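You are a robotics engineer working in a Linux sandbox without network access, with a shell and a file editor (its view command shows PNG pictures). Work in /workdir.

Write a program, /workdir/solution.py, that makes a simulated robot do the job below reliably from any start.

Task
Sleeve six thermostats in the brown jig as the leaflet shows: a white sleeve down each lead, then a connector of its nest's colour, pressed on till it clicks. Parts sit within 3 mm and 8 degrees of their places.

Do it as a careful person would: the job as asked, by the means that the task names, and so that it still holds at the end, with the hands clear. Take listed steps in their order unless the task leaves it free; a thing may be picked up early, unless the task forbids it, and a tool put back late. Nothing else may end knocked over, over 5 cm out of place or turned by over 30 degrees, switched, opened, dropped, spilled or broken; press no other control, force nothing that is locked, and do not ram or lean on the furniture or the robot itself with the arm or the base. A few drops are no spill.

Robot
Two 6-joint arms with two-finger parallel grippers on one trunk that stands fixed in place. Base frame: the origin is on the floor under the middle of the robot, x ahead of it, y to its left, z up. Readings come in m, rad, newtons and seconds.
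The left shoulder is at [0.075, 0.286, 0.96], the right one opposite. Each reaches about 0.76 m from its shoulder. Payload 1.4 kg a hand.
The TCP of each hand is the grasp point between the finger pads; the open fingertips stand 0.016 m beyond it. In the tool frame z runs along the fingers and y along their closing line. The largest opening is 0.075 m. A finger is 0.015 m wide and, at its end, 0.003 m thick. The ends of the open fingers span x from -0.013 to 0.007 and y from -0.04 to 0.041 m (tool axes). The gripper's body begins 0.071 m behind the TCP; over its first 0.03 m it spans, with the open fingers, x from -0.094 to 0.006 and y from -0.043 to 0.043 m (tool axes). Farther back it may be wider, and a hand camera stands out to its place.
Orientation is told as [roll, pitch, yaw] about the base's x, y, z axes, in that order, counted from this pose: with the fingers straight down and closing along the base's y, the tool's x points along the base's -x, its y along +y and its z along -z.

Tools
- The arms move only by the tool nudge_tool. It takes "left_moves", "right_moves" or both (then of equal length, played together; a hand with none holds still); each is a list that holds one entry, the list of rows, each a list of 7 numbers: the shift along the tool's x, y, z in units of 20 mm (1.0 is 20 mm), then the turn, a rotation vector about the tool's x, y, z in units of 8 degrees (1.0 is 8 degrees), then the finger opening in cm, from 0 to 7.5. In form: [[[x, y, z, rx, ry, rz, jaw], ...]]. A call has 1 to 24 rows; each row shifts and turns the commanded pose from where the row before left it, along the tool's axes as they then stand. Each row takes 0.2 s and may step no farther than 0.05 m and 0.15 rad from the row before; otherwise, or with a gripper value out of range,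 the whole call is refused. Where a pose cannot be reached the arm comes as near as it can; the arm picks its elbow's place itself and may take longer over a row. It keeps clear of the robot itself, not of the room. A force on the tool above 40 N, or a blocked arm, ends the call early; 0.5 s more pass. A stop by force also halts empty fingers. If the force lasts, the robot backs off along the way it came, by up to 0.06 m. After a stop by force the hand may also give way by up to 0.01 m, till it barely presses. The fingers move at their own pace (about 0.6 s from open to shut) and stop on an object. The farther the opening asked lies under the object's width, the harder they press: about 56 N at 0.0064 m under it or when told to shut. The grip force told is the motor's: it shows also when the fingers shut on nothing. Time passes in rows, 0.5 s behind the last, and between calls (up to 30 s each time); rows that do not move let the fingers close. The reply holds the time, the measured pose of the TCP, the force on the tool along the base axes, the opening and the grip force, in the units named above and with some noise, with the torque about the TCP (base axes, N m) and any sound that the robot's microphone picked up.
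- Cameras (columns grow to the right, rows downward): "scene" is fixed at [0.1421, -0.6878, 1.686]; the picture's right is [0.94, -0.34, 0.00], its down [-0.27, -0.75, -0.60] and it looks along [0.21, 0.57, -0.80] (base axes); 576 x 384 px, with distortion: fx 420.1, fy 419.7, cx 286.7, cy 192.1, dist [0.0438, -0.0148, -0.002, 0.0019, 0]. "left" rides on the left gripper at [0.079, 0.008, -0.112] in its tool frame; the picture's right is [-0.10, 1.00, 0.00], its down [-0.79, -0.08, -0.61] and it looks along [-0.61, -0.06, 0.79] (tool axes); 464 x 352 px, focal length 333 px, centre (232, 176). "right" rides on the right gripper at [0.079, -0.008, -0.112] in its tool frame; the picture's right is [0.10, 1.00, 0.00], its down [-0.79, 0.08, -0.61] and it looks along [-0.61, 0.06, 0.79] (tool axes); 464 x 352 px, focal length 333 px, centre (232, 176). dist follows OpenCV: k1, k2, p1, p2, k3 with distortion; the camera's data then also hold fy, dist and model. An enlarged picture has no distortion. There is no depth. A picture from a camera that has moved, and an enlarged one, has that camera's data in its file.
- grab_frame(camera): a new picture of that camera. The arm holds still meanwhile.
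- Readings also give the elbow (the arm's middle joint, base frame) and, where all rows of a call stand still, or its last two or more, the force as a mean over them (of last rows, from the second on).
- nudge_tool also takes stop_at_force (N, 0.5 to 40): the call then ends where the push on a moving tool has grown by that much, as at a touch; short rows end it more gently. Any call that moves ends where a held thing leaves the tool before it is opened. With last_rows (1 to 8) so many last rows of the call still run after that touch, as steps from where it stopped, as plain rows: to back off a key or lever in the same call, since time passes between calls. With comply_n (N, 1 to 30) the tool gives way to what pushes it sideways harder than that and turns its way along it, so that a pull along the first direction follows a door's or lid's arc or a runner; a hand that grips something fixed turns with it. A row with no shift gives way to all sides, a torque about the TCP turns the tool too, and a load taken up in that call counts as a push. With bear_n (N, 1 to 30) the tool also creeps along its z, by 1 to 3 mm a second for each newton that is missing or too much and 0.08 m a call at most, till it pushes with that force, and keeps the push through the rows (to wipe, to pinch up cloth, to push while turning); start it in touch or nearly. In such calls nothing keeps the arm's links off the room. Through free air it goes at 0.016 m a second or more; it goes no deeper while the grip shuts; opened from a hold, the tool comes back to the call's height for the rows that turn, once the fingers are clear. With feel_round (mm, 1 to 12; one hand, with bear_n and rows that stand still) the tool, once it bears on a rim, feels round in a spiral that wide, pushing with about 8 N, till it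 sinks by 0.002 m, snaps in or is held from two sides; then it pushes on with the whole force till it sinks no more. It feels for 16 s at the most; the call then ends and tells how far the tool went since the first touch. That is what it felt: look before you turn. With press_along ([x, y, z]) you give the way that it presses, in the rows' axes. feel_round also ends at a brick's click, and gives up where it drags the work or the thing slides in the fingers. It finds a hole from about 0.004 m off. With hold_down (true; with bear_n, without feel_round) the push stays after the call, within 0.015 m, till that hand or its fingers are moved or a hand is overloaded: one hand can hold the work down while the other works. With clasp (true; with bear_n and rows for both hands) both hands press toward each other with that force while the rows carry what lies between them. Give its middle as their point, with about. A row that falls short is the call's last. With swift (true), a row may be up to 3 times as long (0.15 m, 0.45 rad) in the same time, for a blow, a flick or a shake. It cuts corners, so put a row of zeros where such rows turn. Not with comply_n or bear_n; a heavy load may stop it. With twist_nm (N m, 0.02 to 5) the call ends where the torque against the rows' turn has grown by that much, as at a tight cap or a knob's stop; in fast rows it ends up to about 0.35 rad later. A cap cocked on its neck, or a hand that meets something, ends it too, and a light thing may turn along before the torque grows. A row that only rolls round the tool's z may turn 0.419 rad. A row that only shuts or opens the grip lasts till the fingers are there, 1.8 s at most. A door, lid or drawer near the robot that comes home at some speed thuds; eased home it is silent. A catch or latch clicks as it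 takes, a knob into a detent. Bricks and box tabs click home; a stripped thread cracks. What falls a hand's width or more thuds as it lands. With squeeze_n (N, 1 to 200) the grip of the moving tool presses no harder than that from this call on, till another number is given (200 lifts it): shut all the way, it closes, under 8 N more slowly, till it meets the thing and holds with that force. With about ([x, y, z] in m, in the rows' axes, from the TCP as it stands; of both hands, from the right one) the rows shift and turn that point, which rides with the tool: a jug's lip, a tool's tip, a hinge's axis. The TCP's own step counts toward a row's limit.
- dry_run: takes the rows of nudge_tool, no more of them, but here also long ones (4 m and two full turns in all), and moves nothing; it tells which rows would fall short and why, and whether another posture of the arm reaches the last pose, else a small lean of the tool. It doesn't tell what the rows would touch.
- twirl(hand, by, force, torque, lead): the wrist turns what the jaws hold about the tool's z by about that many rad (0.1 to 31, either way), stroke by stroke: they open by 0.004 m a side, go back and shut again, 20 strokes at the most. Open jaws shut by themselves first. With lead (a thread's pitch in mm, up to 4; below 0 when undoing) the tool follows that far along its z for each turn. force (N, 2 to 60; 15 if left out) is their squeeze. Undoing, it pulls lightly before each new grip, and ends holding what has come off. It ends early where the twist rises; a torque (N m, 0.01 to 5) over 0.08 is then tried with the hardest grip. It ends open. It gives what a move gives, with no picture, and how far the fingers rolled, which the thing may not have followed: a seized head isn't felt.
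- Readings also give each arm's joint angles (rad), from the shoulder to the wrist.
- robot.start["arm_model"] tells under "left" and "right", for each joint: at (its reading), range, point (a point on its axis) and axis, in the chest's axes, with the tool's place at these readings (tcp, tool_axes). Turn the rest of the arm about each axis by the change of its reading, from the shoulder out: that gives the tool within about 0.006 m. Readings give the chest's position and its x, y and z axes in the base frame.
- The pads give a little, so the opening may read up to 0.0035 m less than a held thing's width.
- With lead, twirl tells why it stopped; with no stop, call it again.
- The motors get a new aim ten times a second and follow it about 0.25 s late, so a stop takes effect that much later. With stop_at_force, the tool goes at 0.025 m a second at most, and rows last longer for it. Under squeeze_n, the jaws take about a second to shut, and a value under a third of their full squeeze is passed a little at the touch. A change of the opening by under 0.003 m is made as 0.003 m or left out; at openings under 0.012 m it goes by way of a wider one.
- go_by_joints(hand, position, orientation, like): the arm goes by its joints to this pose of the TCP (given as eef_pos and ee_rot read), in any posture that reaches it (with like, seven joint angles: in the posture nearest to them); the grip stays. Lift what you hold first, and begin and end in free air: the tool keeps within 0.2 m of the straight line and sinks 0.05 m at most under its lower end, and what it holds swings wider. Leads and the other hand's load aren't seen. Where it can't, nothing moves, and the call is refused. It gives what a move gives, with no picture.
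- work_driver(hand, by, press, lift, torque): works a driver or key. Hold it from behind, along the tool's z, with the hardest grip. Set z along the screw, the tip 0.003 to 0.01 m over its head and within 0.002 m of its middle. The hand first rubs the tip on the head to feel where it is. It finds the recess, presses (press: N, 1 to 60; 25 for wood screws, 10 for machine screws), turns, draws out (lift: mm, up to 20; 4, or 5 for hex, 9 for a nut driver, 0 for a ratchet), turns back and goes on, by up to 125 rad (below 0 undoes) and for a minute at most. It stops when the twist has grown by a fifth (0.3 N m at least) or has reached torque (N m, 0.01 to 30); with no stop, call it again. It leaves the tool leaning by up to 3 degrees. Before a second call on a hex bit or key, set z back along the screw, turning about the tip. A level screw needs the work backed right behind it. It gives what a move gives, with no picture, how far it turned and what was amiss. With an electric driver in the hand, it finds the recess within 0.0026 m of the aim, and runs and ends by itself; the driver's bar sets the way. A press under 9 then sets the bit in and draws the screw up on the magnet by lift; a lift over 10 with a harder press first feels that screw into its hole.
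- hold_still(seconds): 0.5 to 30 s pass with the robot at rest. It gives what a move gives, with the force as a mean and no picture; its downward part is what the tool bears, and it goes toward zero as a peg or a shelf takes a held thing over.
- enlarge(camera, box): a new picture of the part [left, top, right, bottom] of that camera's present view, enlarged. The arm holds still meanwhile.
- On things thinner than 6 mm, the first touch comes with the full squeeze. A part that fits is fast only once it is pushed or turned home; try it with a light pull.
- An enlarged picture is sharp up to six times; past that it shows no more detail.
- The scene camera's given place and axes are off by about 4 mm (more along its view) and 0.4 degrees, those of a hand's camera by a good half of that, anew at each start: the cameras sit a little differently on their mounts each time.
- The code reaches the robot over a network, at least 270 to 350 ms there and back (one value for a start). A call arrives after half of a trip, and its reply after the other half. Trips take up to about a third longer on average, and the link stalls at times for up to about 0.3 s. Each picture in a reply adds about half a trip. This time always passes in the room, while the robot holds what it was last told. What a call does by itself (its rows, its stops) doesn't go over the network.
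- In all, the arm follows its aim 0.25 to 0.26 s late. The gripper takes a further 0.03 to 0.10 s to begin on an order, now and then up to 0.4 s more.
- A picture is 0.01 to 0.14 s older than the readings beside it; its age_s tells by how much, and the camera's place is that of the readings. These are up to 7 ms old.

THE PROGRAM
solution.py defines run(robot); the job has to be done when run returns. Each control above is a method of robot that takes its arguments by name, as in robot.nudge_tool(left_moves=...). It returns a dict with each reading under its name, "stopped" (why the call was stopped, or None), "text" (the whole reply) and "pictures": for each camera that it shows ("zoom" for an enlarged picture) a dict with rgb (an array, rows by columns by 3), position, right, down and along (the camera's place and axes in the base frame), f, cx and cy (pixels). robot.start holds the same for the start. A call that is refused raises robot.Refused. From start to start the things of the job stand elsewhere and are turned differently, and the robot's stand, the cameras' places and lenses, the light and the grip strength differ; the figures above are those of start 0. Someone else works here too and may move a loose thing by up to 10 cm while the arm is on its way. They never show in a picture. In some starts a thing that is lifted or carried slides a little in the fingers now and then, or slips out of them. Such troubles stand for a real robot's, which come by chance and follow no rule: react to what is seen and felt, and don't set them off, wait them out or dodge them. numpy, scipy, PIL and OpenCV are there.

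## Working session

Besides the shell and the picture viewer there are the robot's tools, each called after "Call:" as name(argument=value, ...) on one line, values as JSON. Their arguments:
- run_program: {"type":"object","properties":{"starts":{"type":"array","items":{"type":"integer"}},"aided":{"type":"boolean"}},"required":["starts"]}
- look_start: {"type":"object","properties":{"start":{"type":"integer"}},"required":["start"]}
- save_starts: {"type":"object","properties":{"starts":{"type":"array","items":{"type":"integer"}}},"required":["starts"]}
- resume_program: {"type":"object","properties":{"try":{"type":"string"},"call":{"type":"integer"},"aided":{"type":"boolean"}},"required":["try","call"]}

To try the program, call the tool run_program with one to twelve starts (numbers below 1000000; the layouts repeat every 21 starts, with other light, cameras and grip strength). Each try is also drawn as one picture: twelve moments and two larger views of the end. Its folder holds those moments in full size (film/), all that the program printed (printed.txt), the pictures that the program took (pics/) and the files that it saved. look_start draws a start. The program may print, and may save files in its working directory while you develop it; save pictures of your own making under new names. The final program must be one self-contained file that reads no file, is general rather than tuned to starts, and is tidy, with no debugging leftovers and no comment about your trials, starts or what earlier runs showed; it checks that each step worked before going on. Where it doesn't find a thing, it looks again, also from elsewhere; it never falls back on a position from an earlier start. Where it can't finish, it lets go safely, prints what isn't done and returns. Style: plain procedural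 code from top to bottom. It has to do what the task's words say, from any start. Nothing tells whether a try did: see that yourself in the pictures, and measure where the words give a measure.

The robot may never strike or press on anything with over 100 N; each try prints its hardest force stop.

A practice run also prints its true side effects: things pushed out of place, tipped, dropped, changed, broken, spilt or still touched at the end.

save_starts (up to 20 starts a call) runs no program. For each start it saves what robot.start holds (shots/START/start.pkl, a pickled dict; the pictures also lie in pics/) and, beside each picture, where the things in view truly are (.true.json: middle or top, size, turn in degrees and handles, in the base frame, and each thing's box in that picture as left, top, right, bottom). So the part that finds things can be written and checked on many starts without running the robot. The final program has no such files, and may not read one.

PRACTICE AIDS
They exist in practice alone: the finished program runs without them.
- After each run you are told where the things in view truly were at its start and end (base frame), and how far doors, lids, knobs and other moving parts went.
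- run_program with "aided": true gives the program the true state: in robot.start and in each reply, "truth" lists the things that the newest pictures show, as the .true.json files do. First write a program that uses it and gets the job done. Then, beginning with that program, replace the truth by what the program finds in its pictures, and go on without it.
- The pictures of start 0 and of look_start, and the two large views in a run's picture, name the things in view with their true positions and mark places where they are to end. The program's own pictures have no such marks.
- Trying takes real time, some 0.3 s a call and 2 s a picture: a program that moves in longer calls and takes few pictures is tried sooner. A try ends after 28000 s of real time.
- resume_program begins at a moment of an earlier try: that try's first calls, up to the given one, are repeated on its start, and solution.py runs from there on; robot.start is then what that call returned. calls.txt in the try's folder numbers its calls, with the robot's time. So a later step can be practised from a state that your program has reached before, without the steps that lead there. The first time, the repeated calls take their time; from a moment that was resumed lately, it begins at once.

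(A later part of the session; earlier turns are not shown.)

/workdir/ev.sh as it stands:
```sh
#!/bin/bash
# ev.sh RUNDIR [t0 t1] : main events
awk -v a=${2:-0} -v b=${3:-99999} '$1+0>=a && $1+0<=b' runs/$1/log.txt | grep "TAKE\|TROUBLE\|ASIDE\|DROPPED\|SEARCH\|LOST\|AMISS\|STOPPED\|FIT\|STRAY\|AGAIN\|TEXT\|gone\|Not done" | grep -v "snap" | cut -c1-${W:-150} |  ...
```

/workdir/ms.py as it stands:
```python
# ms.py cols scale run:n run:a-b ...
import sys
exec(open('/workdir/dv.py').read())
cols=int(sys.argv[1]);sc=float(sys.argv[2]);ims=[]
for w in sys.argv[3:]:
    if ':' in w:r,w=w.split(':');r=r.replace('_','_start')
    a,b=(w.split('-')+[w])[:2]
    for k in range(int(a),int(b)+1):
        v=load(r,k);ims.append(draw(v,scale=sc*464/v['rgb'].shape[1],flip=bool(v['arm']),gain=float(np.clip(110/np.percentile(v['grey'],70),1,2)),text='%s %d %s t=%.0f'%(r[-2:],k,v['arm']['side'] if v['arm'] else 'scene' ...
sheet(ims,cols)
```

```bash
cd /workdir && sed -n 150,418p src/65_plan.py
```

```text
def shows_colour(part):
    """Whether a part is known by its colour; the others are known by a pale streak."""
    return part["kind"] == "connector" or part["kind"] == "thermostat" and stands(part)


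def support_under(points):
    """Height of what things at these places lie on."""
    height = TABLE
    for frame, low, high in world["supports"]:
        inside = local(frame, points)[..., :2]
        height = np.where(np.all((inside > low[:2]) & (inside < high[:2]), -1), frame[0][2], height)
    return height


def floor_under(points):
    """The same for places that may be low beside the jig or the holder."""
    height = support_under(points)
    return np.where(height < points[..., 2] + 3 * MM, height, TABLE)


def tip_depth(axes, opening):
    """How far the lowest corner of the fingertips is under the TCP."""
    ends = axes[..., 2, :] @ (np.array([(-6, 0, 16), (7, 0, 16)]) * MM).T
    return abs(axes[..., 2, 1]) * (opening / 2 + 3 * MM) - ends.min(-1)


def grasps(part, exact):
    """Tool poses in which the fingers lie round a part, what speaks against each, and how wide the part is for them.

    exact asks for those in which the part can be fitted; the others only do to move it about.
    """
    foot, axis, kind = part["frame"][0], part["frame"][1][:, 2], part["kind"]
    if stands(part):
        heights = dict(thermostat=(35, 47, 60, 75, 86), sleeve=(38, 46, 54), connector=(17,))[kind]
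        height, yaw, pitch = combinations(np.array(heights) * MM, np.arange(0, 360, 10) * DEG, np.arange(-20, 86, 7.5) * DEG)
        axes = turn(np.cross(UP, axis)) @ tool_axes(yaw, pitch)
        p, width = foot + height[:, None] * axis, np.full(len(height), WIDTHS[kind])
        cost = 25 * (height - height.min()) + 1.5 * abs(pitch - 22 * DEG)
    else:
        any_how, across = kind == "connector" and not exact, unit(np.cross(UP, axis))
        places = dict(thermostat=(35, 23, 45, 55, 72), sleeve=(33, 27, 21), connector=(15.5, 12) + (6, 19) * any_how)[kind]
        # Fingers that come down off centre roll a connector away from a wall.
        place, way, pitch, lean, aside = combinations(np.array(places) * MM, (0, np.pi), np.arange(-45, 61, 7.5) * DEG,
                                                      np.array((0, 12, -12) + (24, -24) * (not exact)) * DEG,
                                                      np.array((0,) + (2, -2, 4.5, -4.5) * any_how) * MM)
        cost = 100 * abs(place - place[0]) * (kind != "thermostat") + abs(pitch + 15 * DEG) + 20 * lean ** 2 + 700 * abs(aside)
        spot, width = foot + np.outer(place, axis) + np.outer(aside, across), np.full(len(cost), WIDTHS[kind])
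        axes = turn(lean[:, None] * unit(flat(axis))) @ tool_axes(heading(axis) + way, pitch)
        if any_how:
            aside, way, pitch = combinations(np.arange(-4, 5, 2) * MM, (np.pi / 2, -np.pi / 2), np.arange(-30, 41, 10) * DEG)
            spot = np.vstack([spot, foot + CONNECTOR_LENGTH / 2 * axis + np.outer(aside, across)])
            axes = np.vstack([axes, tool_axes(heading(axis) + way, pitch)])
            cost, width = np.r_[cost, 2.5 + 200 * abs(aside) + abs(pitch)], np.r_[width, np.full(len(aside), CONNECTOR_LENGTH)]
        p = spot - 13 * MM * axes[..., 2]
        floor = floor_under(spot) + 0.5 * MM + tip_depth(axes, width + 5 * MM)
        higher = np.maximum(floor - p[:, 2], -2 * MM / abs(axes[:, 2, 2]))
        # Leaning fingers rise along themselves, so that the part stays midway between them.
        upward = unit(UP - axes[:, 2, 1:2] * axes[:, :, 1])
        p = p + upward * (higher / upward[:, 2])[:, None]
        cost = cost + np.where(higher < 6 * MM, 400 * np.maximum(higher - 1.5 * MM, 0), np.inf)
        if kind == "thermostat":
            fingers = finger_balls(WIDTHS[kind] + 5 * MM)
            tips = p[:, None] + fingers[:, :3] @ axes.transpose(0, 2, 1)
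            cost[np.min([rod_gap(tips, *case) - fingers[:, 3] for case in rods_of(part)[1:]], (0, 2)) < 0] = np.inf
        if near_a_step(middle_of(part)):
            cost = cost + 2.5 * out_of_sight(p + 5 * MM * UP + axes @ CAMERA_PLACE, part)
    cost = cost + sum(2.5 * ramp(np.sum(axes * tried, (1, 2)), 2.7, 3) for tried in part.get("tried", []))
    if exact:
        eye = p + axes @ CAMERA_PLACE - foot
        elevation = np.arcsin(unit(eye) @ axis)
        # The camera has to see a thermostat's case, and the lead under a sleeve or a connector.
        lowest = -eye - 21 * MM * (kind != "thermostat") * axis
        to_rim = np.arctan2(-dot(lowest, axes[..., 0]), dot(lowest, axes[..., 2])) - PICTURE_RIM
        if kind == "thermostat":
            cost = cost + 1.5 * ramp(-elevation, -34 * DEG, -24 * DEG)
            cost[(to_rim < 5 * DEG) | (elevation < 24 * DEG) | (not stands(part))] = np.inf
        else:
            cost = cost + 1.5 * ramp(-to_rim, -4 * DEG, 0)
            cost[(to_rim < 0.5 * DEG) | (elevation > 58 * DEG) | (dot(foot - p, axes[..., 0]) < 0)] = np.inf
    return p, axes, cost, width


def crowding(arm, p, axes, opening, spare, lifts):
    """What it costs to have the hand near things in this pose and above it; infinite if it is too near."""
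    lifts = np.array(lifts) * MM
    near, far = clearance(arm, p + lifts[:, None] * UP, np.array([axes] * len(lifts)), opening, spare, alone=True)
    if near.min() < 1.2 * MM or far.min() < 4 * MM:
        return np.inf
    return 0.25 * max(5 - near[1:].min() / MM, 0) + 0.12 * max(15 - far.min() / MM, 0)


def goal_strain(arm, grips, goals, rise):
    """What it costs to bring a part down to each goal (columns) with each grip (rows)."""
    p, axes = tool_for(goals, (grips[0][:, None], grips[1][:, None]))
    return goals[2] + strain(arm, p, axes) + strain(arm, p + rise * UP, axes)


def free_grasps(arm, part, p, axes, cost, width):
    """The numbers of the cheapest grasps that have room for the hand, a few hundred at most."""
    order, free = np.argsort(cost)[:np.isfinite(cost).sum()], []
    for first in range(0, len(order), 200):
        for size in np.unique(width) if len(free) < 150 else []:
            some = order[first:first + 200][width[order[first:first + 200]] == size]
            if len(some):
                near, far = clearance(arm, p[some] + 2 * MM * UP, axes[some], size + SLACKS[stands(part)][-1][0], [part], True)
                free += list(some[(near > 1.2 * MM) & (far > 4 * MM)])
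    return np.array(free, int)


def choose_move(part, goals, rise, exact=True, sides=SIDES, judge=None):
    """The best way to bring a part to one of the goals (origins, axes, costs), coming down to it by rise.

    judge(arm, pose, number) may add a cost for coming in to a goal in a pose. Returns the arm, the pose and the opening
    with which it takes the part, how it then has it, and the goal; or None.
    """
    held, options = part.get("held"), []
    if held:
        grips, width = (part["grip"][0][None], part["grip"][1][None]), [arms[held]["width"]]
    else:
        p, axes, cost, width = grasps(part, exact)
        grips = grip_of((p, axes), part)
    for side in [held] if held else sides:
        start, some = np.zeros(1), np.zeros(1, int)
        if not held:
            start = cost + strain(arms[side], p, axes) + strain(arms[side], p + 0.025 * UP, axes)
            if len(goals[2]) < 10:
                start[np.isinf(goal_strain(arms[side], grips, goals, rise).min(1))] = np.inf
            some = free_grasps(arms[side], part, p, axes, start, width)
        if len(some):
            total = start[some, None] + goal_strain(arms[side], (grips[0][some], grips[1][some]), goals, rise)
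            options += [(total[i, j], side, some[i], j) for i, j in np.argwhere(np.isfinite(total))]
    best, takes, misses, checks = (np.inf, None), {}, {}, 0
    for total, side, i, j in sorted(options):
        if total >= best[0] or checks > (250 if best[0] < total + 3 else 1200):
            break
        if misses.get((side, i), 0) > (400 if held else 15):
            continue
        arm, grip = dict(arms[side], load=None), (grips[0][i], grips[1][i])
        if (side, i) not in takes:
            checks += 1
            takes[side, i] = (0, 0) if held else min(
                (crowding(arm, p[i], axes[i], width[i] + slack, [part], (2, 6, 25, 55, 90)) + extra, width[i] + slack)
                for slack, extra in SLACKS[stands(part)])
        total += takes[side, i][0]
        if total < best[0]:
            checks += 1
            there = tool_for((goals[0][j], goals[1][j]), grip)
            total += crowding(arm, *there, max(width[i] + 0.009, 0.016), [part], (2, 6, 30, 60, 90))
            over = (there[0] + (rise - 2 * MM) * UP, there[1])
            total += judge(arms[side], over, j) if judge and total < best[0] else 0
            misses[side, i] = misses.get((side, i), 0) + 1
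            if total < best[0]:
                best = (total, dict(arm=arms[side], grip=grip, opening=takes[side, i][1], width=width[i], cost=total, goal=j,
                                    frame=(goals[0][j], goals[1][j]), over=over, pose=None if held else (p[i], axes[i])))
    return best[1]


def nest_frame(nest):
    """Where a thermostat is to sit: its screw toward the end of the jig that the leaflet shows it facing."""
    return placed(world["jig"], (0, NEST_Y[nest], NEST_FLOOR - JIG_TOP)), world["jig"][1] @ yawed(-90 * DEG)


def lead_tip(nest):
    return nest_frame(nest)[0] + LEAD_TOP * UP


def fitted_frame(kind, nest):
    foot, axes = nest_frame(nest)
    return foot + dict(thermostat=0, sleeve=SLEEVE_FOOT, connector=LEAD_TOP - CONNECTOR_DEPTH)[kind] * UP, axes


def fitting_goals(part, nests, costs=None):
    """The frames in which a part may be let go at these nests, as choose_move takes them; how high it has to come in over
    them; and the nest of each."""
    kind = part["kind"]
    nest, yaw = combinations(nests, [0] if kind == "thermostat" else np.arange(0, 360, 7.5) * DEG)
    feet = np.array([fitted_frame(kind, i)[0] for i in nest])
    if kind == "sleeve":
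        feet[:, 2] += 3 * MM if "hole" in part else 50 * MM
    rise = 15 * MM + (0 if kind == "thermostat" else lead_tip(0)[2] - feet[0, 2])
    return (feet, nest_frame(0)[1] @ yawed(yaw), np.zeros(len(nest)) if costs is None else costs[nest]), rise, nest


def plan_fitting(part, nests, costs, failures=(), sides=SIDES):
    """The best way to bring a part to one of these nests so that it can be fitted and watched; None if there is none.

    failures holds the moves that did not work before.
    """
    goals, rise, nest_of = fitting_goals(part, nests, costs)
    judged = []

    def like(arm, pose, nest, move, angle):
        return move["arm"] is arm and move["nest"] == nest and norm(turn_of(pose[1] @ move["over"][1].T)) < angle

    def judge(arm, pose, number):
        nest = nest_of[number]
        known = [move["cost"] for move in judged if like(arm, pose, nest, move, 16 * DEG)]
        if not known:
            known = [next(watch_poses(arm, part, nest, pose), [10])[0] if len(judged) < 40 else 10]
            judged.append(dict(arm=arm, nest=nest, over=pose, cost=known[0]))
        again = sum((move["nest"] == nest) + like(arm, pose, nest, move, 25 * DEG) for move in failures)
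        pressing = pressing_cost(arm, (pose[0] - rise * UP, pose[1]), nest) if part["kind"] == "connector" else 0
        return max(known[0] - 3, 0) + own_sight_cost(arm, part, nest, pose) + pressing + again

    move = choose_move(part, goals, rise, True, sides, judge)
    return move and dict(move, nest=nest_of[move["goal"]])


def when_jig_is_full(function, *arguments):
    """What a function gives if all thermostats stand in the jig with their sleeves and connectors."""
    parts = world["parts"]
    world["parts"] = loose("connector") + [dict(kind=kind, frame=fitted_frame(kind, nest), nest=nest)
                                           for nest in range(6) for kind in ("thermostat", "sleeve")]
    try:
        return function(*arguments)
    finally:
        world["parts"] = parts


def onward_cost(part, frames, nests):
    """For level frames on the bench, about what it would cost to fit the part from there."""
    example = dict(part, frame=(frames[0][0], frames[1][0]), tried=[])
    fallen = part["kind"] == "thermostat" and not stands(example)
    p, axes, cost, _ = grasps(example, not fallen)
    if fallen:
        # It can be stood up by a hand that leans toward its case.
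        some = np.flatnonzero((axes[:, :, 2] @ example["frame"][1][:, 2] < -0.55) & (cost < 2))
    else:
        some = np.flatnonzero(cost < (np.inf if stands(example) else 1.2))[::11 if stands(example) else 1]
    grips, cost = grip_of((p[some], axes[some]), example), cost[some]
    p, axes = tool_for(frames, (grips[0][:, None], grips[1][:, None]))
    goals, rise, _ = fitting_goals(part, nests)
    best, each = np.full(len(frames[0]), 12.0), np.arange(len(frames[0]))
    for arm in arms.values():
        total = (cost + (5 if fallen else goal_strain(arm, grips, goals, rise).min(1)))[:, None] + strain(arm, p, axes)
        i = total.argmin(0)
        far = clearance(dict(arm, load=None), p[i, each], axes[i, each], 0.02, [part], True)[1]
        best = np.minimum(best, total[i, each] + 6 * ramp(-far, -0.03, 0))
    return best


def bench_goals(part, nests):
    """Free places to which a part may be moved, with what it would cost to fit it from there.

    A fallen thermostat is stood up, or else laid so that it can be.
    """
    kind, fallen = part["kind"], not stands(dict(frame=part["origin"] if part.get("held") else part["frame"]))
    xs = np.r_[np.arange(-0.22, -0.06, 0.035), 0.07, 0.105]
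    spots = placed(world["jig"], grid(xs, np.arange(-0.16, 0.3, 0.045), TABLE - JIG_TOP)).reshape(-1, 3)
    others = np.array([middle_of(other) for other in world["parts"] if other is not part and not other.get("held")] + [UP])
    room = np.minimum(norm(flat(spots[:, None] - others)).min(1) - 15 * MM,
                      np.min([box_gap(spots + height * UP, *box) for box in world["boxes"] for height in (0.01, 0.06)], 0))
    ways = dict(thermostat=[np.eye(3)] + [FALLEN] * fallen, sleeve=[LYING if fallen else np.eye(3)], connector=[LYING])[kind]
    goals = []
    for way in ways:
        lying = way[2, 2] < 0.5
        needed = 50 * MM if kind == "sleeve" or way is FALLEN else 30 * MM
        i, yaw = combinations(np.flatnonzero(room > needed), np.arange(0, 360, 30) * DEG)
        axes, middle = yawed(yaw) @ way, 0.4 * LEAD_TOP * UP if way is FALLEN else MIDDLES[kind]
        feet = spots[i] + lying * ((LYING_HEIGHTS[kind] + 3 * MM) * UP - axes @ middle)
        if len(i):
            arguments = (part, (feet, axes), nests)
            onward = when_jig_is_full(onward_cost, *arguments) if kind == "connector" else onward_cost(*arguments)
            goals.append((feet, axes, 1.5 * onward + 30 * np.maximum(0.06 - room[i], 0) + norm(spots[i] - middle_of(part))))
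    if not goals:
        raise Trouble("there is no free place on the bench")
    return tuple(map(np.concatenate, zip(*goals)))
```

```bash
cd /workdir && awk '$1+0>=1783 && $1+0<=1945' runs/040_start2027/log.txt | grep -v "   lead\| end \|sleeved\|  over " | cut -c1-330 | head -70; grep -n "jig\|holder" runs/040_start2027/log.txt | head -3
```

```text
1783.7   either [271] connector [0.95 0.92] [1.1  0.92]
1783.7 examined connector yellow [ 237.21 -151.73  744.5 ] 58.85 0.0 0.95
1783.7 TAKE connector yellow right cost 2.01 pitch -15.0 grip [-13.01  -0.    18.86] 20.0
1802.0   either [272] connector [0.96 0.92] [1.11 0.92]
1802.0   line up 272 [0.14 0.25 0.08] 0.96
1808.0    lower [ 0.29 -0.61  3.81] 1.82 [-1.2 -1.   3.8]
1809.3    lower [-0.12 -0.37  3.6 ] 3.12 [ 0.  -1.4  8.3]
1810.5    lower [-0.01 -0.46  3.42] 4.42 [1.  0.1 9.4]
1811.8    lower [-0.09 -0.67  3.22] 5.72 [ 1.2  0.1 11.9]
1811.8   touch [-0.35 -0.93  4.22]
1814.2 shut connector 7.8
1816.7   held 273 [-0.72 -0.52 -0.29] 0.96
1816.7 FIT connector 5 2.42 75.0
1837.0   foot [ 1.91 -2.35 12.85] [-0.07 -1.88]
1843.4   foot [ 0.42 -0.23  4.01] [ 0.16 -0.53]
1845.9    lower [0.39 0.36 3.35] 0.29 [-1.4 -1.9  1.2]
1847.2    lower [-0.04  0.35  1.89] 0.29 [-0.7 -2.   1.3]
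1848.5    lower [-0.63  0.44  0.74] 0.59 [-0.1  1.2 -1.1]
1849.7    lower [ 0.62  0.71 -0.65] 0.69 [ 0.1 -0.3  2. ]
1851.0    lower [ 0.09  0.39 -2.29] 0.49 [-0.9  0.   2.1]
1852.2    lower [-0.39 -0.05 -2.72] 1.49 [-0.5  0.6  2.5]
1853.5    lower [ 0.78 -0.54 -2.9 ] 2.69 [-1.2  0.4  3. ]
1854.8    lower [ 0.25 -1.05 -3.3 ] 3.69 [-0.5 -1.1  2.8]
1854.8   foot [ 0.38 -0.31 -3.23] [ 1.94 -7.3 ]
1854.8 on lead? [ 0.38 -0.31 -3.23]
1858.1   press 280 7.0 [ 2.61 -0.81 -4.07] [ 0.26 -0.1   0.  ] 0.59 [-0.9 -1.9  6.7] 13.84
1860.1   press 281 11.0 [ 1.86 -1.96 -4.65] [ 0.29 -0.11  0.  ] 0.82 [0.9 2.3 6. ] 25.73
1863.5   unloaded early 17.15
1874.6   verify connector 283 [-0.35 -0.01  7.86] 0.0 0.88 False
1874.6    TEXT nudge_tool ["right hand out of reach, approached as far as the arm can: row 11 (row 11: the arm would meet the robot's body; short by 0.005 m and 0.087 rad)"]
1879.7    TEXT nudge_tool ["right hand out of reach, approached as far as the arm can: row 1 (row 1: the arm would meet the robot's body; short by 0.009 m and 0.122 rad)"]
1880.7    TEXT nudge_tool ["right hand out of reach, approached as far as the arm can: row 1 (row 1: the arm would meet the robot's body; short by 0.009 m and 0.122 rad)"]
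1881.8    TEXT nudge_tool ["right hand out of reach, approached as far as the arm can: row 1 (row 1: the arm would meet the robot's body; short by 0.008 m and 0.122 rad)"]
1882.8 off goal right [ -5.42 -31.28   4.98] [-5.59 -9.7  25.86]
1882.8 TROUBLE: the right arm did not get to its goal
1882.8 PRESS AGAIN 5 right
1891.6   either [285] connector [0.83 0.83] [0.89 0.85]
1891.6   line up 285 [-0.3   1.38 -0.36] 0.83
1897.8 shut connector 8.1
1899.4   press 285 7.0 [-0.55  0.54 -4.5 ] [0. 0. 0.] 0 [0.4 1.1 3.1] 5.88
1901.1   press 285 11.0 [-0.67  0.55 -4.5 ] [0. 0. 0.] 0 [-0.2  0.6  5.6] 9.61
1902.8   press 285 15.0 [-0.51 -0.1  -4.5 ] [0. 0. 0.] 0 [ 1.9 -1.8  8.9] 14.23
1904.5   press 285 19.0 [-1.04 -0.25 -4.5 ] [0. 0. 0.] 0 [-1.1 -0.5 11.4] 18.37
1906.2   press 285 23.0 [-2.3   0.34 -4.5 ] [0. 0. 0.] 0 [ 1.5 -0.4 11.3] 20.99
1906.2    TEXT nudge_tool ['heard: snap']
1907.7   press 285 27.0 [-2.19  1.11 -4.5 ] [0. 0. 0.] 0 [ 1.8 -1.2 13. ] 22.99
1909.2   press 285 31.0 [-1.49  0.07 -4.5 ] [0. 0. 0.] 0 [ 0.7  0.4 17.8] 26.1
1921.8   verify connector 287 [0. 0. 0.] 0.0 0.0 True
1921.8    TEXT nudge_tool ["right hand out of reach, approached as far as the arm can: row 7 (row 7: the arm would meet the robot's body; short by 0.008 m and 0.122 rad)"]
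1925.8    TEXT nudge_tool ["right hand out of reach, approached as far as the arm can: row 1 (row 1: the arm would meet the robot's body; short by 0.008 m and 0.122 rad)"]
1926.8    TEXT nudge_tool ["right hand out of reach, approached as far as the arm can: row 1 (row 1: the arm would meet the robot's body; short by 0.008 m and 0.122 rad)"]
1928.0    TEXT nudge_tool ["right hand out of reach, approached as far as the arm can: row 1 (row 1: the arm would meet the robot's body; short by 0.008 m and 0.122 rad)"]
1929.1 off goal right [27.34 23.39  3.98] [ -6.03  -5.53 -34.83]
1929.1 TROUBLE: the right arm did not get to its goal
1929.1 PRESS AGAIN 5 right
1937.7   either [289] connector [0. 0.] [0.04 0.13]
1937.7   line up 289  0.0
1942.1 shut connector 0.0
1943.4 TROUBLE: the fingers did not close on the connector
1943.4 PRESS AGAIN 5 right
3:  20.6 jig [ 351.22 -347.21 5503.05] 1.0 [1. 1. 1. 1. 1. 1.]
4:  20.6 holder [  30.03 -255.69    6.  ] 0.77
167: 762.7 holder 124 [-1.67 -1.39] 0.67
```

```bash
cd /workdir && cat src/20_kin.py src/25_room.py; sed -n 1,150p src/65_plan.py
```

```text
# ---------------------------------------------------------------- kinematics

def new_arm(side, start):
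    model = start["arm_model"][side]
    moving = [0, 1, 3, 4, 5, 6]
    chest = np.array(start["chest position"])
    points = np.array(model["point"])[moving] + chest
    axes = unit(np.array(model["axis"])[moving])
    tcp = np.array(model["tcp"]) + chest
    frame = Rotation.from_matrix(np.array(model["tool_axes"]).T).as_matrix()
    wrist = points[4] + axes[4] * dot(points[5] - points[4], axes[4])
    arm = dict(side=side, base=flat(points[0]) + UP * points[1][2], wrist=frame.T @ (wrist - tcp),
               links=(norm(flat(points[1] - points[0])), norm(points[2] - points[1]),
                      norm(points[3] - points[2]), norm(wrist - points[3])),
               jaw=0.075, load=None, errors=np.zeros(len(ERROR_SPREAD)), sightings=[], slack=0.0, parked=0, parking=False,
               hemmed_in=0, shift=np.zeros(3), white=np.ones(3))
    across = np.cross(UP, unit(flat(wrist - arm["base"])))
    senses = np.sign(dot(axes, np.array([UP, across, across, across, np.cross(wrist - points[3], across), frame[:, 2]])))
    limits = (np.array(model["range"])[moving] - np.array(model["at"])[moving][:, None]) * senses[:, None]
    arm["limits"] = np.sort(limits + posture(arm, tcp, frame)[0][:, None], axis=1)
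    # With the hand turned square to the arm, two joints line up and the wrist swings wildly.
    arm["limits"][4] = arm["limits"][4].clip(-80 * DEG, 80 * DEG)
    camera = start["pictures"][side]
    lens = frame.T @ np.stack([camera["right"], camera["down"], camera["along"]], 1)
    arm["mount"] = (local((tcp, frame), camera["position"]), Rotation.from_matrix(lens).as_matrix())
    return arm


def posture(arm, p, axes):
    """Joint angles for tool poses, how far each is beyond the arm's length, and where the joints lie."""
    reach, upper, fore, link = arm["links"]
    wrist = p + axes @ arm["wrist"]
    out = unit(flat(wrist - arm["base"]))
    across = np.cross(UP, out)
    z = axes[..., 2]
    ahead = unit(z - dot(z, across)[..., None] * across)
    knuckle = wrist - link * ahead
    shoulder = arm["base"] + reach * out
    u, v = dot(knuckle - shoulder, out), (knuckle - shoulder)[..., 2]
    bend = np.arccos(np.clip((u * u + v * v - upper ** 2 - fore ** 2) / (2 * upper * fore), -1, 1))
    lift = np.arctan2(u, v) - np.arctan2(fore * np.sin(bend), upper + fore * np.cos(bend))
    pitch = np.arctan2(dot(ahead, out), ahead[..., 2]) % (2 * np.pi) - lift - bend
    pivot = np.cross(ahead, across)
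    roll = np.arctan2(dot(np.cross(axes[..., 0], pivot), z), -dot(pivot, axes[..., 0]))
    angles = np.stack([heading(out), lift, bend, pitch, np.arcsin(np.clip(dot(z, across), -1, 1)), roll], -1)
    elbow = shoulder + upper * (np.sin(lift)[..., None] * out + np.cos(lift)[..., None] * UP)
    joints = dict(shoulder=shoulder, elbow=elbow, knuckle=knuckle, wrist=wrist, across=across, pivot=pivot)
    return angles, np.hypot(u, v) - upper - fore, joints


def pose_at(arm, angles):
    reach, upper, fore, link = arm["links"]
    swing, lift, bend, pitch, side, roll = angles
    out = np.array([np.cos(swing), np.sin(swing), 0.0])
    across = np.cross(UP, out)
    along = [np.sin(a) * out + np.cos(a) * UP for a in np.cumsum([lift, bend, pitch])]
    z = np.cos(side) * along[2] + np.sin(side) * across
    x = turn(z * roll) @ np.cross(across, along[2])
    axes = np.stack([x, np.cross(z, x), z], 1)
    wrist = arm["base"] + reach * out + upper * along[0] + fore * along[1] + link * along[2]
    return wrist - axes @ arm["wrist"], axes


def joint_room(arm, p, axes):
    """Angle that is left to the nearest joint stop in true poses; below zero out of reach."""
    angles, beyond, _ = posture(arm, p - arm["errors"][FOOT_SHIFT], axes)
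    angles = angles - arm["errors"][JOINT_OFFSETS]
    room = np.minimum(angles - arm["limits"][:, 0], arm["limits"][:, 1] - angles).min(-1)
    return np.minimum(room, -beyond * 12)


# ---------------------------------------------------------------- keeping clear

# The robot itself keeps the links of one arm this much farther from the other arm than their size asks.
LINK_MARGIN = 0.03
PARKING_SWINGS = (0.9, 1.6)


def parked_pose(arm, swing):
    return pose_at(arm, [np.sign(arm["base"][1]) * swing, -0.5, 1.9, 1.2, 0, 0])


def finger_balls(opening):
    """Balls (x, y, z, radius) that fill the two fingers, in the tool's frame; ever more amply toward their roots."""
    balls = []
    for z, ample in ((14.5, 1), (11, 1), (6, 1.05), (0, 1.15), (-7, 1.3), (-15, 1.4), (-24, 1.45), (-34, 1.45), (-46, 1.45), (-60, 1.4)):
        thick = 2.7 + 0.23 * (16 - z)
        back = -6 - 1.1 * (16 - z) + 0.7 * thick
        for x in np.linspace(7 - thick / 2, back, int((7 - back) / max(thick, 4.5)) + 2):
            balls += [(x, s * (opening / MM + thick) / 2, z, ample * thick / 2) for s in (-1, 1)]
    return np.array(balls) * MM


def hand_balls(arm):
    balls = [(x, y, -86, 19) for x in (-8, -32, -56, -80) for y in (-32, -11, 11, 32)]
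    balls += [(-44, 0, z, 34) for z in (-115, -145, -175)]
    beside = arm["mount"][0][1] / MM
    balls += [(x, beside, -124, 9) for x in (0, 11, 22, 33, 44, 55, 66)] + [(85, beside, -121, 21)]
    return np.array(balls) * MM


def arm_balls(arm, p, axes):
    """Middles and radii of the balls that fill the hand and the links, for several poses."""
    hand = hand_balls(arm)
    joints = posture(arm, p, axes)[2]
    links = [joints["wrist"] + 0.05 * joints["pivot"], joints["wrist"]]
    links += [joints["knuckle"] + t * (joints["elbow"] - joints["knuckle"]) for t in (0, 0.25, 0.5, 0.75, 1)]
    links += [(joints["elbow"] + joints["shoulder"]) / 2]
    middles = np.concatenate([p[:, None] + hand[:, :3] @ axes.transpose(0, 2, 1), np.stack(links, 1)], 1)
    return middles, np.r_[hand[:, 3], np.array([50, 38, 48, 42, 42, 42, 55, 45]) * MM]


def box_gap(points, frame, low, high):
    inside = local(frame, points)
    out = np.maximum(np.array(low) - inside, inside - np.array(high))
    return norm(np.maximum(out, 0)) + np.minimum(out.max(-1), 0)


def rod_gap(points, a, b, radius):
    t = np.clip((points - a) @ (b - a) / max(dot(b - a, b - a), 1e-12), 0, 1)
    return norm(points - a - t[..., None] * (b - a)) - radius


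def room_gap(points, spare=()):
    """Distance from points to the bench and to what stands on it, but for the parts to be spared."""
    gap = points[..., 2] - TABLE
    for box in world["boxes"]:
        gap = np.minimum(gap, box_gap(points, *box))
    low = points[..., 2] < TABLE + 0.2
    some, least = points[low], gap[low]
    for part in world["parts"]:
        if not part.get("held") and not any(part is other for other in spare):
            if len(some) and norm(flat(some - part["frame"][0])).min() < 0.15:
                for rod in rods_of(part):
                    least = np.minimum(least, rod_gap(some, *rod))
    gap[low] = least
    return gap


def clearance(arm, p, axes, opening, spare=(), alone=False):
    """Free room round the fingers with their load, and round the rest of the arm, for several poses.

    With alone, the other arm is taken to be parked.
    """
    p, axes = np.reshape(p, (-1, 3)), np.reshape(axes, (-1, 3, 3))
    fingers = finger_balls(opening)
    if arm["load"] is not None:
        fingers = np.vstack([fingers, arm["load"]])
    tips = p[:, None] + fingers[:, :3] @ axes.transpose(0, 2, 1)
    middles, radii = arm_balls(arm, p, axes)
    near = (room_gap(tips, spare) - fingers[:, 3]).min(1)
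    far = (room_gap(middles, spare) - radii).min(1)
    own = rod_gap(middles[:, :-3], arm["base"] - 0.07 * UP, arm["base"], 0.05) - radii[:-3]
    shoulder, elbow = (posture(arm, p, axes)[2][name][:, None] for name in ("shoulder", "elbow"))
    for t in (0.3, 0.55, 0.8):
        hand = norm(middles[:, :-8] - shoulder - t * (elbow - shoulder)) - radii[:-8] - 0.04
        far = np.minimum(far, hand.min(1))
    far = np.minimum(far, own.min(1))
    other = other_arm(arm)
    if not alone:
        return near, np.minimum(far, arms_gap(arm, p, axes, opening, other, tool_pose(other)) - 0.01)
    close = norm(flat(p - other["base"])) < 0.45
    if close.any():
        gap = arms_gap(arm, p[close], axes[close], opening, other, parked_pose(other, PARKING_SWINGS[-1]))
        far[close] = np.minimum(far[close], gap - 0.02)
    return near, far


def arms_gap(arm, p, axes, opening, other, other_pose):
    def balls(which, at, turned, jaw):
        middles, radii = arm_balls(which, at, turned)
        fingers = np.array([(x, s * (jaw / MM / 2 + 6), z, r) for s in (-1, 1)
                            for x, z, r in ((0, 4, 14), (-14, -22, 24), (-12, -52, 22), (-46, -46, 24), (-80, -62, 20))]) * MM
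        tips = at[:, None] + fingers[:, :3] @ turned.transpose(0, 2, 1)
        radii[-6:] += LINK_MARGIN
        return np.concatenate([middles, tips], 1), np.r_[radii, fingers[:, 3]]

    mine, my_radii = balls(arm, np.reshape(p, (-1, 3)), np.reshape(axes, (-1, 3, 3)), opening)
    theirs, their_radii = balls(other, other_pose[0][None], other_pose[1][None], other["jaw"])
    return (norm(mine[:, :, None] - theirs[0]) - my_radii[:, None] - their_radii).min((1, 2))


def lowest_point(arm, p, axes):
    p, axes = np.reshape(p, (-1, 3)), np.reshape(axes, (-1, 3, 3))
    balls = np.vstack([finger_balls(arm["jaw"]), hand_balls(arm)] + [arm["load"]] * (arm["load"] is not None))
    return (p[:, None, 2] + axes[:, 2] @ balls[:, :3].T - balls[:, 3]).min(1)


def other_arm(arm):
    return arms["left" if arm["side"] == "right" else "right"]


# ---------------------------------------------------------------- choosing poses

# Where a hand's camera sits in the tool's frame, and how far from the tool's z its picture begins.
CAMERA_PLACE, PICTURE_RIM = np.array([0.079, 0, -0.112]), 10 * DEG
WATCHING_JAW = 0.05
# How much wider than a part the fingers may open for it, with the cost of that, by whether the part stands.
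SLACKS = {True: ((20 * MM, 0), (14 * MM, 1)), False: ((11 * MM, 0), (5 * MM, 0.7))}


def pitch_of(axes):
    return np.arctan2(-axes[..., 2, 0], -axes[..., 2, 2])


def strain(arm, p, axes):
    """What it costs to work near the joints' stops; infinite out of reach."""
    room = joint_room(arm, p, axes)
    return np.where(room > 0.06, 3 * np.maximum(0.35 - room, 0), np.inf)


def blocked(eyes, spots, balls):
    """For each camera place (rows) and spot (columns), whether one of some balls comes between them."""
    spots = np.reshape(spots, (-1, 1, 3))
    ways, offsets = np.reshape(eyes, (-1, 1, 1, 3)) - spots, balls[:, :3] - spots
    nearest = np.clip(dot(offsets, ways) / dot(ways, ways), 0, 1)[..., None] * ways
    return (norm(offsets - nearest) - balls[:, 3]).min(-1) < 0.5 * MM


def hidden(eyes, spots, spare):
    """The same for the things on the bench."""
    spots = np.reshape(spots, (-1, 1, 3))
    ways = np.reshape(eyes, (-1, 1, 1, 3)) - spots
    return room_gap(spots + np.linspace(0, 1, 50)[4:, None] ** 2 * ways, spare).min(-1) < 1.5 * MM


def out_of_sight(eyes, part):
    return hidden(eyes, middle_of(part) + 1.5 * MM * UP, [part])[:, 0]


def balls_of(arm, pose, opening):
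    middles, radii = arm_balls(arm, pose[0][None], pose[1][None])
    fingers = finger_balls(opening)
    return np.vstack([np.c_[middles[0], radii], np.c_[placed(pose, fingers[:, :3]), fingers[:, 3]]])


def viewpoints(arm, target, elevations, distances, sideways=(0,)):
    """Tool poses that have the target in the free half of the camera's picture, with the ways they look."""
    yaw, elevation, distance, aside = combinations(np.arange(0, 360, 15) * DEG, np.array(elevations) * DEG, distances, sideways)
    axes = tool_axes(yaw, 66 * DEG - elevation)
    sight = dot(axes @ arm["mount"][1], unit(np.array([0, -0.25, 1]) + np.outer(aside, (1, 0, 0)))[:, None])
    p = target - distance[:, None] * sight - axes @ arm["mount"][0]
    first = posture(arm, *tool_pose(arm))[0]
    cost = strain(arm, p, axes) + 0.25 * norm(posture(arm, p, axes)[0] - first) + abs(aside)
    return p, axes, sight, distance, cost


def likeness(sights, others):
    """How nearly each line of sight repeats one of some others: 0 from 35 degrees apart on, 1 if it is the same."""
    return sum(ramp(sights @ other, np.cos(35 * DEG), 1) for other in others)


def view_for(arm, target, spare=(), unlike=(), margin=0.015, elevation=70 * DEG):
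    """A pose above all things from which the camera sees a place well, with its cost; None if there is none."""
    p, axes, sight, distance, cost = viewpoints(arm, target, (30, 40, 50, 60, 70), (0.24, 0.28, 0.33, 0.39, 0.46, 0.55), (0, 0.3, -0.3))
    cost = cost + 6 * distance + 4 * abs(np.sin(elevation) + sight[:, 2]) + 3.6 * likeness(sight, unlike)
    cost[lowest_point(arm, p, axes) < CRUISE - 0.025 + margin] = np.inf
    some = np.argsort(cost)[:min(200, np.isfinite(cost).sum())]
    if len(some):
        some = some[np.minimum(*clearance(arm, p[some], axes[some], 0.075, alone=True)) > margin]
    if not len(some):
        return None
    spots = target + np.array([(0, 0, 0), (9, 9, 0), (9, -9, 0), (-9, 9, 0), (-9, -9, 0)]) * MM
    ends = [end for part in spare if part and part["kind"] == "connector" for end in placed(part["frame"], np.outer((0, 0, 24), MM * UP))]
    spots, eyes = np.vstack([spots] + ends), target - distance[some, None] * sight[some]
    total = cost[some] + 0.6 * hidden(eyes, spots, spare).sum(1) + 0.6 * in_line(eyes, target, spare)
    best = some[total.argmin()]
    return total.min(), (p[best], axes[best])


def watch_poses(arm, part, nest, pose, unlike=()):
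    """Poses, each with its cost, from which the other hand sees this one fit a part from this pose on; the best first."""
    kind = part["kind"]
    watcher, target = other_arm(arm), work_spots(kind, nest).mean(0)
    drop, elevation, elevations = dict(thermostat=(0.015, 42, (30, 40, 50, 60)), sleeve=(0.09, 28, (5, 12, 20, 30, 40, 50)),
                                       connector=(0.05, 14, (5, 12, 20, 30, 40)))[kind]
    p, axes, sight, distance, cost = viewpoints(watcher, target, elevations, (0.2, 0.25, 0.3, 0.36, 0.43, 0.51, 0.6), (0, 0.35, -0.35))
    cost = cost + 3 * distance + 4 * abs(sight[:, 2] + np.sin(elevation * DEG)) + 3 * likeness(sight, unlike)
    some = np.flatnonzero(np.isfinite(cost))
    cost[some] += watching_cost(target - distance[some, None] * sight[some], arm, part, nest, pose)
    order = np.argsort(cost)[:np.isfinite(cost).sum()]
    for first in range(0, len(order), 100):
        some = order[first:first + 100]
        gaps = [arms_gap(watcher, p[some], axes[some], WATCHING_JAW, arm, (pose[0] + rise * UP, pose[1])) - 0.012
                for rise in (-drop, 0, 0.06)]
        gaps += clearance(watcher, p[some], axes[some], WATCHING_JAW, alone=True)
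        for i in some[np.min(gaps, 0) > 0.015]:
            yield cost[i], (p[i], axes[i])


def in_line(eyes, tip, spare):
    """For each camera place, whether another upright part stands so nearly in line with a lead that it could be taken for it."""
    offsets = np.array([flat(part["frame"][0] - tip) for part in world["parts"]
                        if stands(part) and not part.get("held") and not any(part is other for other in spare)]).reshape(-1, 3)
    return (abs(unit(np.cross(UP, tip - np.reshape(eyes, (-1, 3)))) @ offsets[norm(offsets) < 0.12].T) < 10 * MM).any(1)


def work_spots(kind, nest):
    """What a camera has to see while a part is fitted."""
    if kind == "thermostat":
        return placed(nest_frame(nest), block((-10, 10), (-5, 5), (20,)))
    return lead_tip(nest) + np.outer((10, -5, -25), MM * UP)


def before_the_paper(eyes, nest):
    """For each camera place, how much of a sleeve that comes down over a nest has the white leaflet behind it (0 to 1)."""
    spots = lead_tip(nest) + np.array([0, 12, 28])[:, None, None] * MM * UP
    beyond = spots + unit(spots - np.reshape(eyes, (-1, 1, 1, 3))) * np.arange(0.02, 0.7, 0.02)[:, None]
    return ((box_gap(beyond, *world["screens"][-1]) < 5 * MM) & (beyond[..., 2] > TABLE - 0.02)).any(2).mean(1)


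def own_sight_cost(arm, part, nest, pose):
    """How ill the holding hand's own camera sees the lead."""
    if part["kind"] == "thermostat":
        return 0
    eye, spots, spare = camera_pose(arm, pose)[0], work_spots(part["kind"], nest), [part] + in_nest(nest)
    return (4 * hidden(eye, spots, spare).any() + 3 * in_line(eye, spots[0], spare)[0]
            + 3 * (part["kind"] == "sleeve") * before_the_paper(eye, nest)[0])


def watching_cost(eyes, arm, part, nest, pose):
    """How ill cameras at these places tell what the holding hand's own camera cannot; infinite if they do not see the work."""
    kind, eyes = part["kind"], np.reshape(eyes, (-1, 3))
    spots, spare = work_spots(kind, nest), [part] + in_nest(nest)
    own, hand = camera_pose(arm, pose)[0], balls_of(arm, pose, WIDTHS[kind])
    apart = abs(np.cross(unit(flat(spots[0] - eyes)), unit(flat(spots[0] - own)))[:, 2])
    blind, cost = (hidden(eyes, spots, spare) | blocked(eyes, spots, hand)).any(1) | (apart < 0.45), 5 * (1 - apart)
    if kind != "thermostat":
        blind |= in_line(eyes, spots[0], spare)
    if kind == "sleeve":
        cost += 3 * before_the_paper(eyes, nest)
    if kind == "connector":
        rim = lead_tip(nest) + 14 * MM * UP + np.outer((-1, 1), CONNECTOR_RADIUS * unit(flat(pose[1][:, 2])))
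        blind |= blocked(eyes + 25 * MM * UP, rim, hand).any(1)
    return np.where(blind, np.inf, cost)


def stands(part):
    return part["frame"][1][2, 2] > 0.7
```

```bash
cd /workdir && python3 ms.py 4 0.9 040_2027:278-289
```

```text
(no output)
```

View /workdir/pics/a.png

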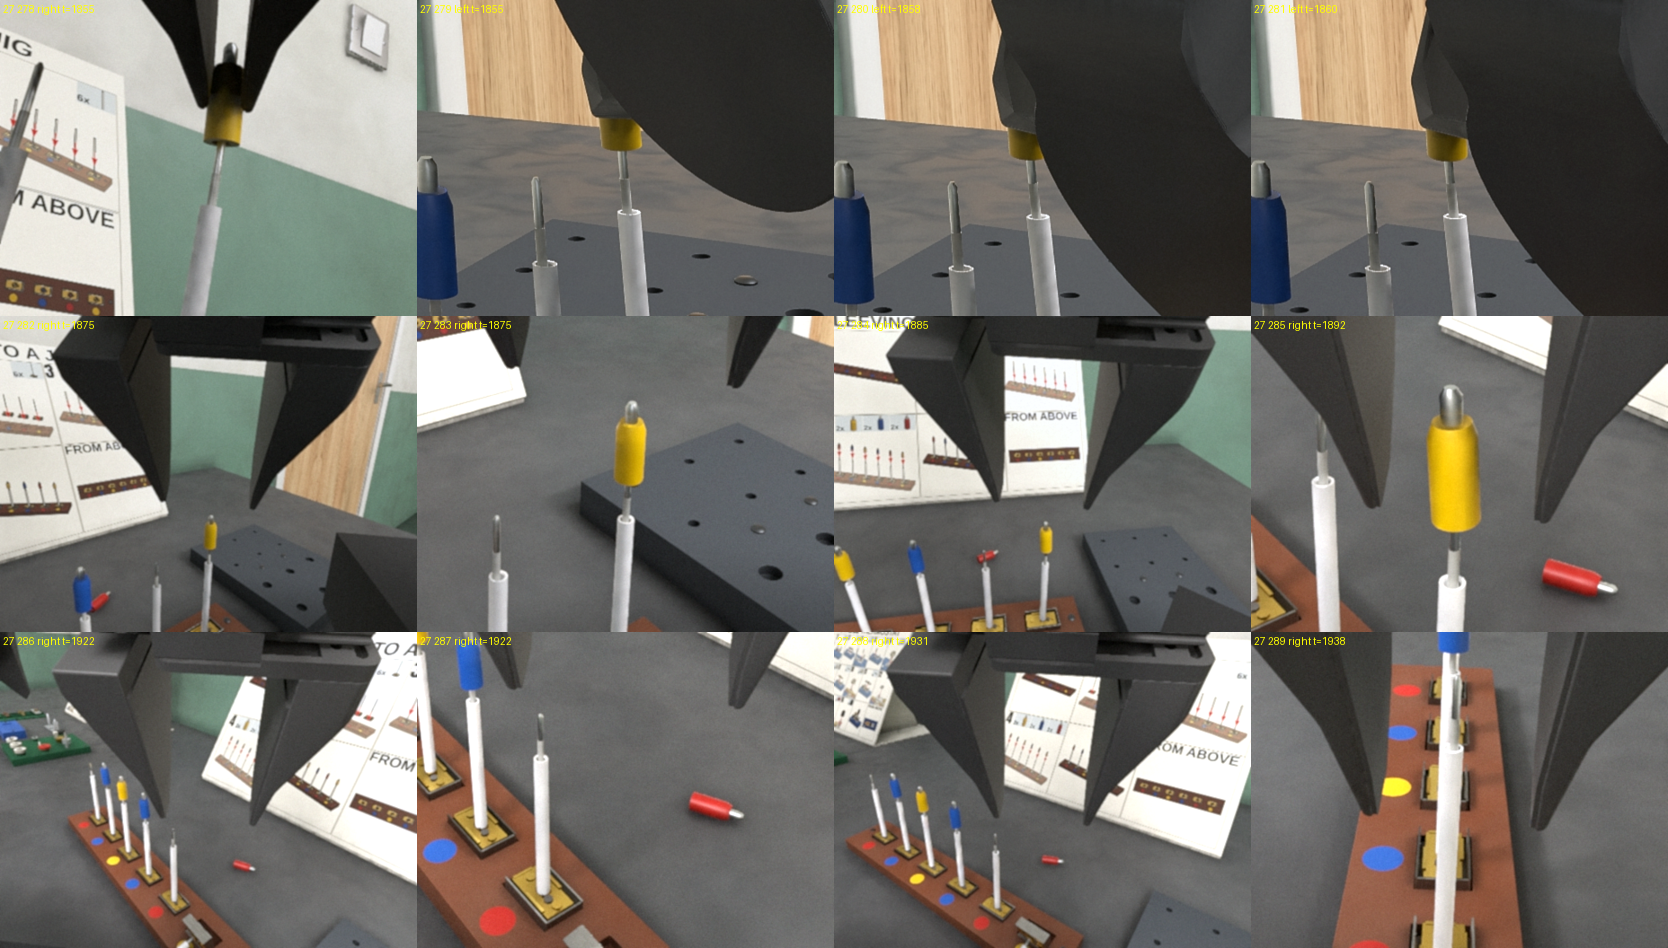

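```bash
cd /workdir && N=90 ./ev.sh 040_start2023 1300
```

```text
1328.7 TAKE sleeve None right cost 0.59 pitch 25.0 grip [ 0.  0. 38.] 25.0
1356.4 FIT sleeve 1 0.62 25.1
1427.0 TAKE sleeve None right cost 0.7 pitch 25.0 grip [ 0.  0. 38.] 25.0
1455.7 FIT sleeve 0 0.69 25.26
1535.2 TAKE connector yellow right cost 0.2 pitch -22.5 grip [13.08  0.   20.47] 20.0
1559.8 FIT connector 2 0.11 67.21
1644.2 TAKE connector blue right cost 0.01 pitch -15.0 grip [-13.01  -0.    18.86] 20.0
1663.8 FIT connector 1 0.0 74.85
1752.6 TAKE connector red right cost 0.0 pitch -15.0 grip [-13.01  -0.    18.86] 20.0
1778.4 FIT connector 0 0.0 74.88
1856.7 TAKE connector red right cost 2.72 pitch -15.0 grip [-14.72   3.13  18.86] 20.0
1881.2 FIT connector 4 1.45 74.78
1945.5 TAKE connector yellow right cost 1.62 pitch -22.5 grip [13.08 -0.   20.47] 14.0
1972.4 FIT connector 5 0.68 67.38
2054.1 TROUBLE: a connector does not show where it should
2068.1 TAKE connector blue right cost 3.4 pitch -0.0 grip [12.  2. 13.] 37.0
2077.0 TROUBLE: the connector is not between the fingers
2106.1 TAKE connector blue right cost 2.57 pitch -7.5 grip [14.36  3.05 17.2 ] 14.0
2141.2 ASIDE connector [ 254.39 -108.56  747.5 ]
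2195.6 TAKE connector blue left cost 0.0 pitch -15.0 grip [-13.01   0.    18.86] 20.0
2224.7 FIT connector 3 0.0 74.46
2309.5 AMISS connector 3 [np.False_, np.False_, np.False_]
2309.5 PRESS AGAIN 3 right
2356.6 AMISS connector 3 [None, None, None]
2356.6 SEARCH connector
2376.6 TAKE connector blue right cost 1.77 pitch 7.5 grip [-14.49  -3.08  17.2 ] 20.0
2400.6 ASIDE connector [360.06 -59.6  747.5 ]
2448.9 TAKE connector blue left cost 0.0 pitch -15.0 grip [13.01 -0.   18.86] 20.0
2460.8 TROUBLE: the connector lies otherwise than was thought
2492.8 TAKE connector blue left cost 0.4 pitch -7.5 grip [-12.65  -0.    17.2 ] 20.0
2505.2 TROUBLE: the connector lies otherwise than was thought
2537.9 TAKE connector blue left cost 2.3 pitch -30.0 grip [12.86 -0.   22.  ] 20.0
2573.0 FIT connector 3 0.02 60.3
2662.6 AMISS connector 3 [None, None, None]
2672.3 TAKE connector blue right cost 0.59 pitch -0.0 grip [12.  -0.  15.5] 20.0
2698.7 ASIDE connector [ 254.39 -108.56  747.5 ]
2742.8 TAKE connector blue left cost 0.0 pitch -15.0 grip [-13.01   0.    18.86] 20.0
2778.6 FIT connector 3 0.0 74.78
2854.2 gone connector blue [ 542.45 -183.55  744.5 ]
2860.4 AMISS connector 3 [np.False_, np.False_, np.False_]
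2860.4 PRESS AGAIN 3 right
2900.2 AMISS connector 3 [np.False_, np.False_, np.False_]
2900.2 PRESS AGAIN 3 right
2904.2 gone connector blue [ 367.3  -444.43  744.5 ]
2937.7    TEXT nudge_tool ['stopped in row 4 (right hand): the force on the tool passed its limit at 41 N (the readings are from after the stop); the 
2939.2 STOPPED right stopped in row 4 (right hand): the force on the tool passed its limit at 41 N (the readings are from after the stop); the command
2949.9 gone connector blue [ 477.67 -325.18  744.5 ]
2959.9 AMISS connector 3 [np.False_, np.False_, np.False_]
2959.9 PRESS AGAIN 3 right
2962.9 gone connector blue [ 527.18 -387.    750.  ]
2992.2 gone connector blue [ 508.67 -271.42  744.5 ]
3002.0 AMISS connector 3 [np.False_, np.False_, np.False_]
3002.0 PRESS AGAIN 3 right
3030.9 gone connector blue [ 482.07 -369.41  744.5 ]
3040.8 AMISS connector 3 [np.False_, np.False_, np.False_]
3040.8 PRESS AGAIN 3 right
3073.9    TEXT nudge_tool ['stopped in row 2 (right hand): the force on the tool passed its limit at 42 N (the readings are from after the stop); the 
3075.2 STOPPED right stopped in row 2 (right hand): the force on the tool passed its limit at 42 N (the readings are from after the stop); the command
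3083.4 gone connector blue [ 409.66 -435.14  744.5 ]
3093.7 AMISS connector 3 [np.False_, np.False_, np.False_]
3093.7 PRESS AGAIN 3 right
3140.1 gone connector blue [ 390.31 -193.36  744.5 ]
3140.1 gone connector blue [ 388.03 -214.93  744.5 ]
3145.1 gone connector blue [ 504.28 -241.53  744.5 ]
3145.1 AMISS connector 3 [None, None, np.False_]
3166.8 gone connector blue [ 482.3  -361.57  744.5 ]
3166.8 gone connector blue [ 508.1  -378.39  750.  ]
3173.2 gone connector blue [ 436.81 -350.12  744.5 ]
3173.2 AMISS connector 3 [np.False_, np.False_, None]
3176.8 gone connector blue [ 373.87 -427.18  744.5 ]
```

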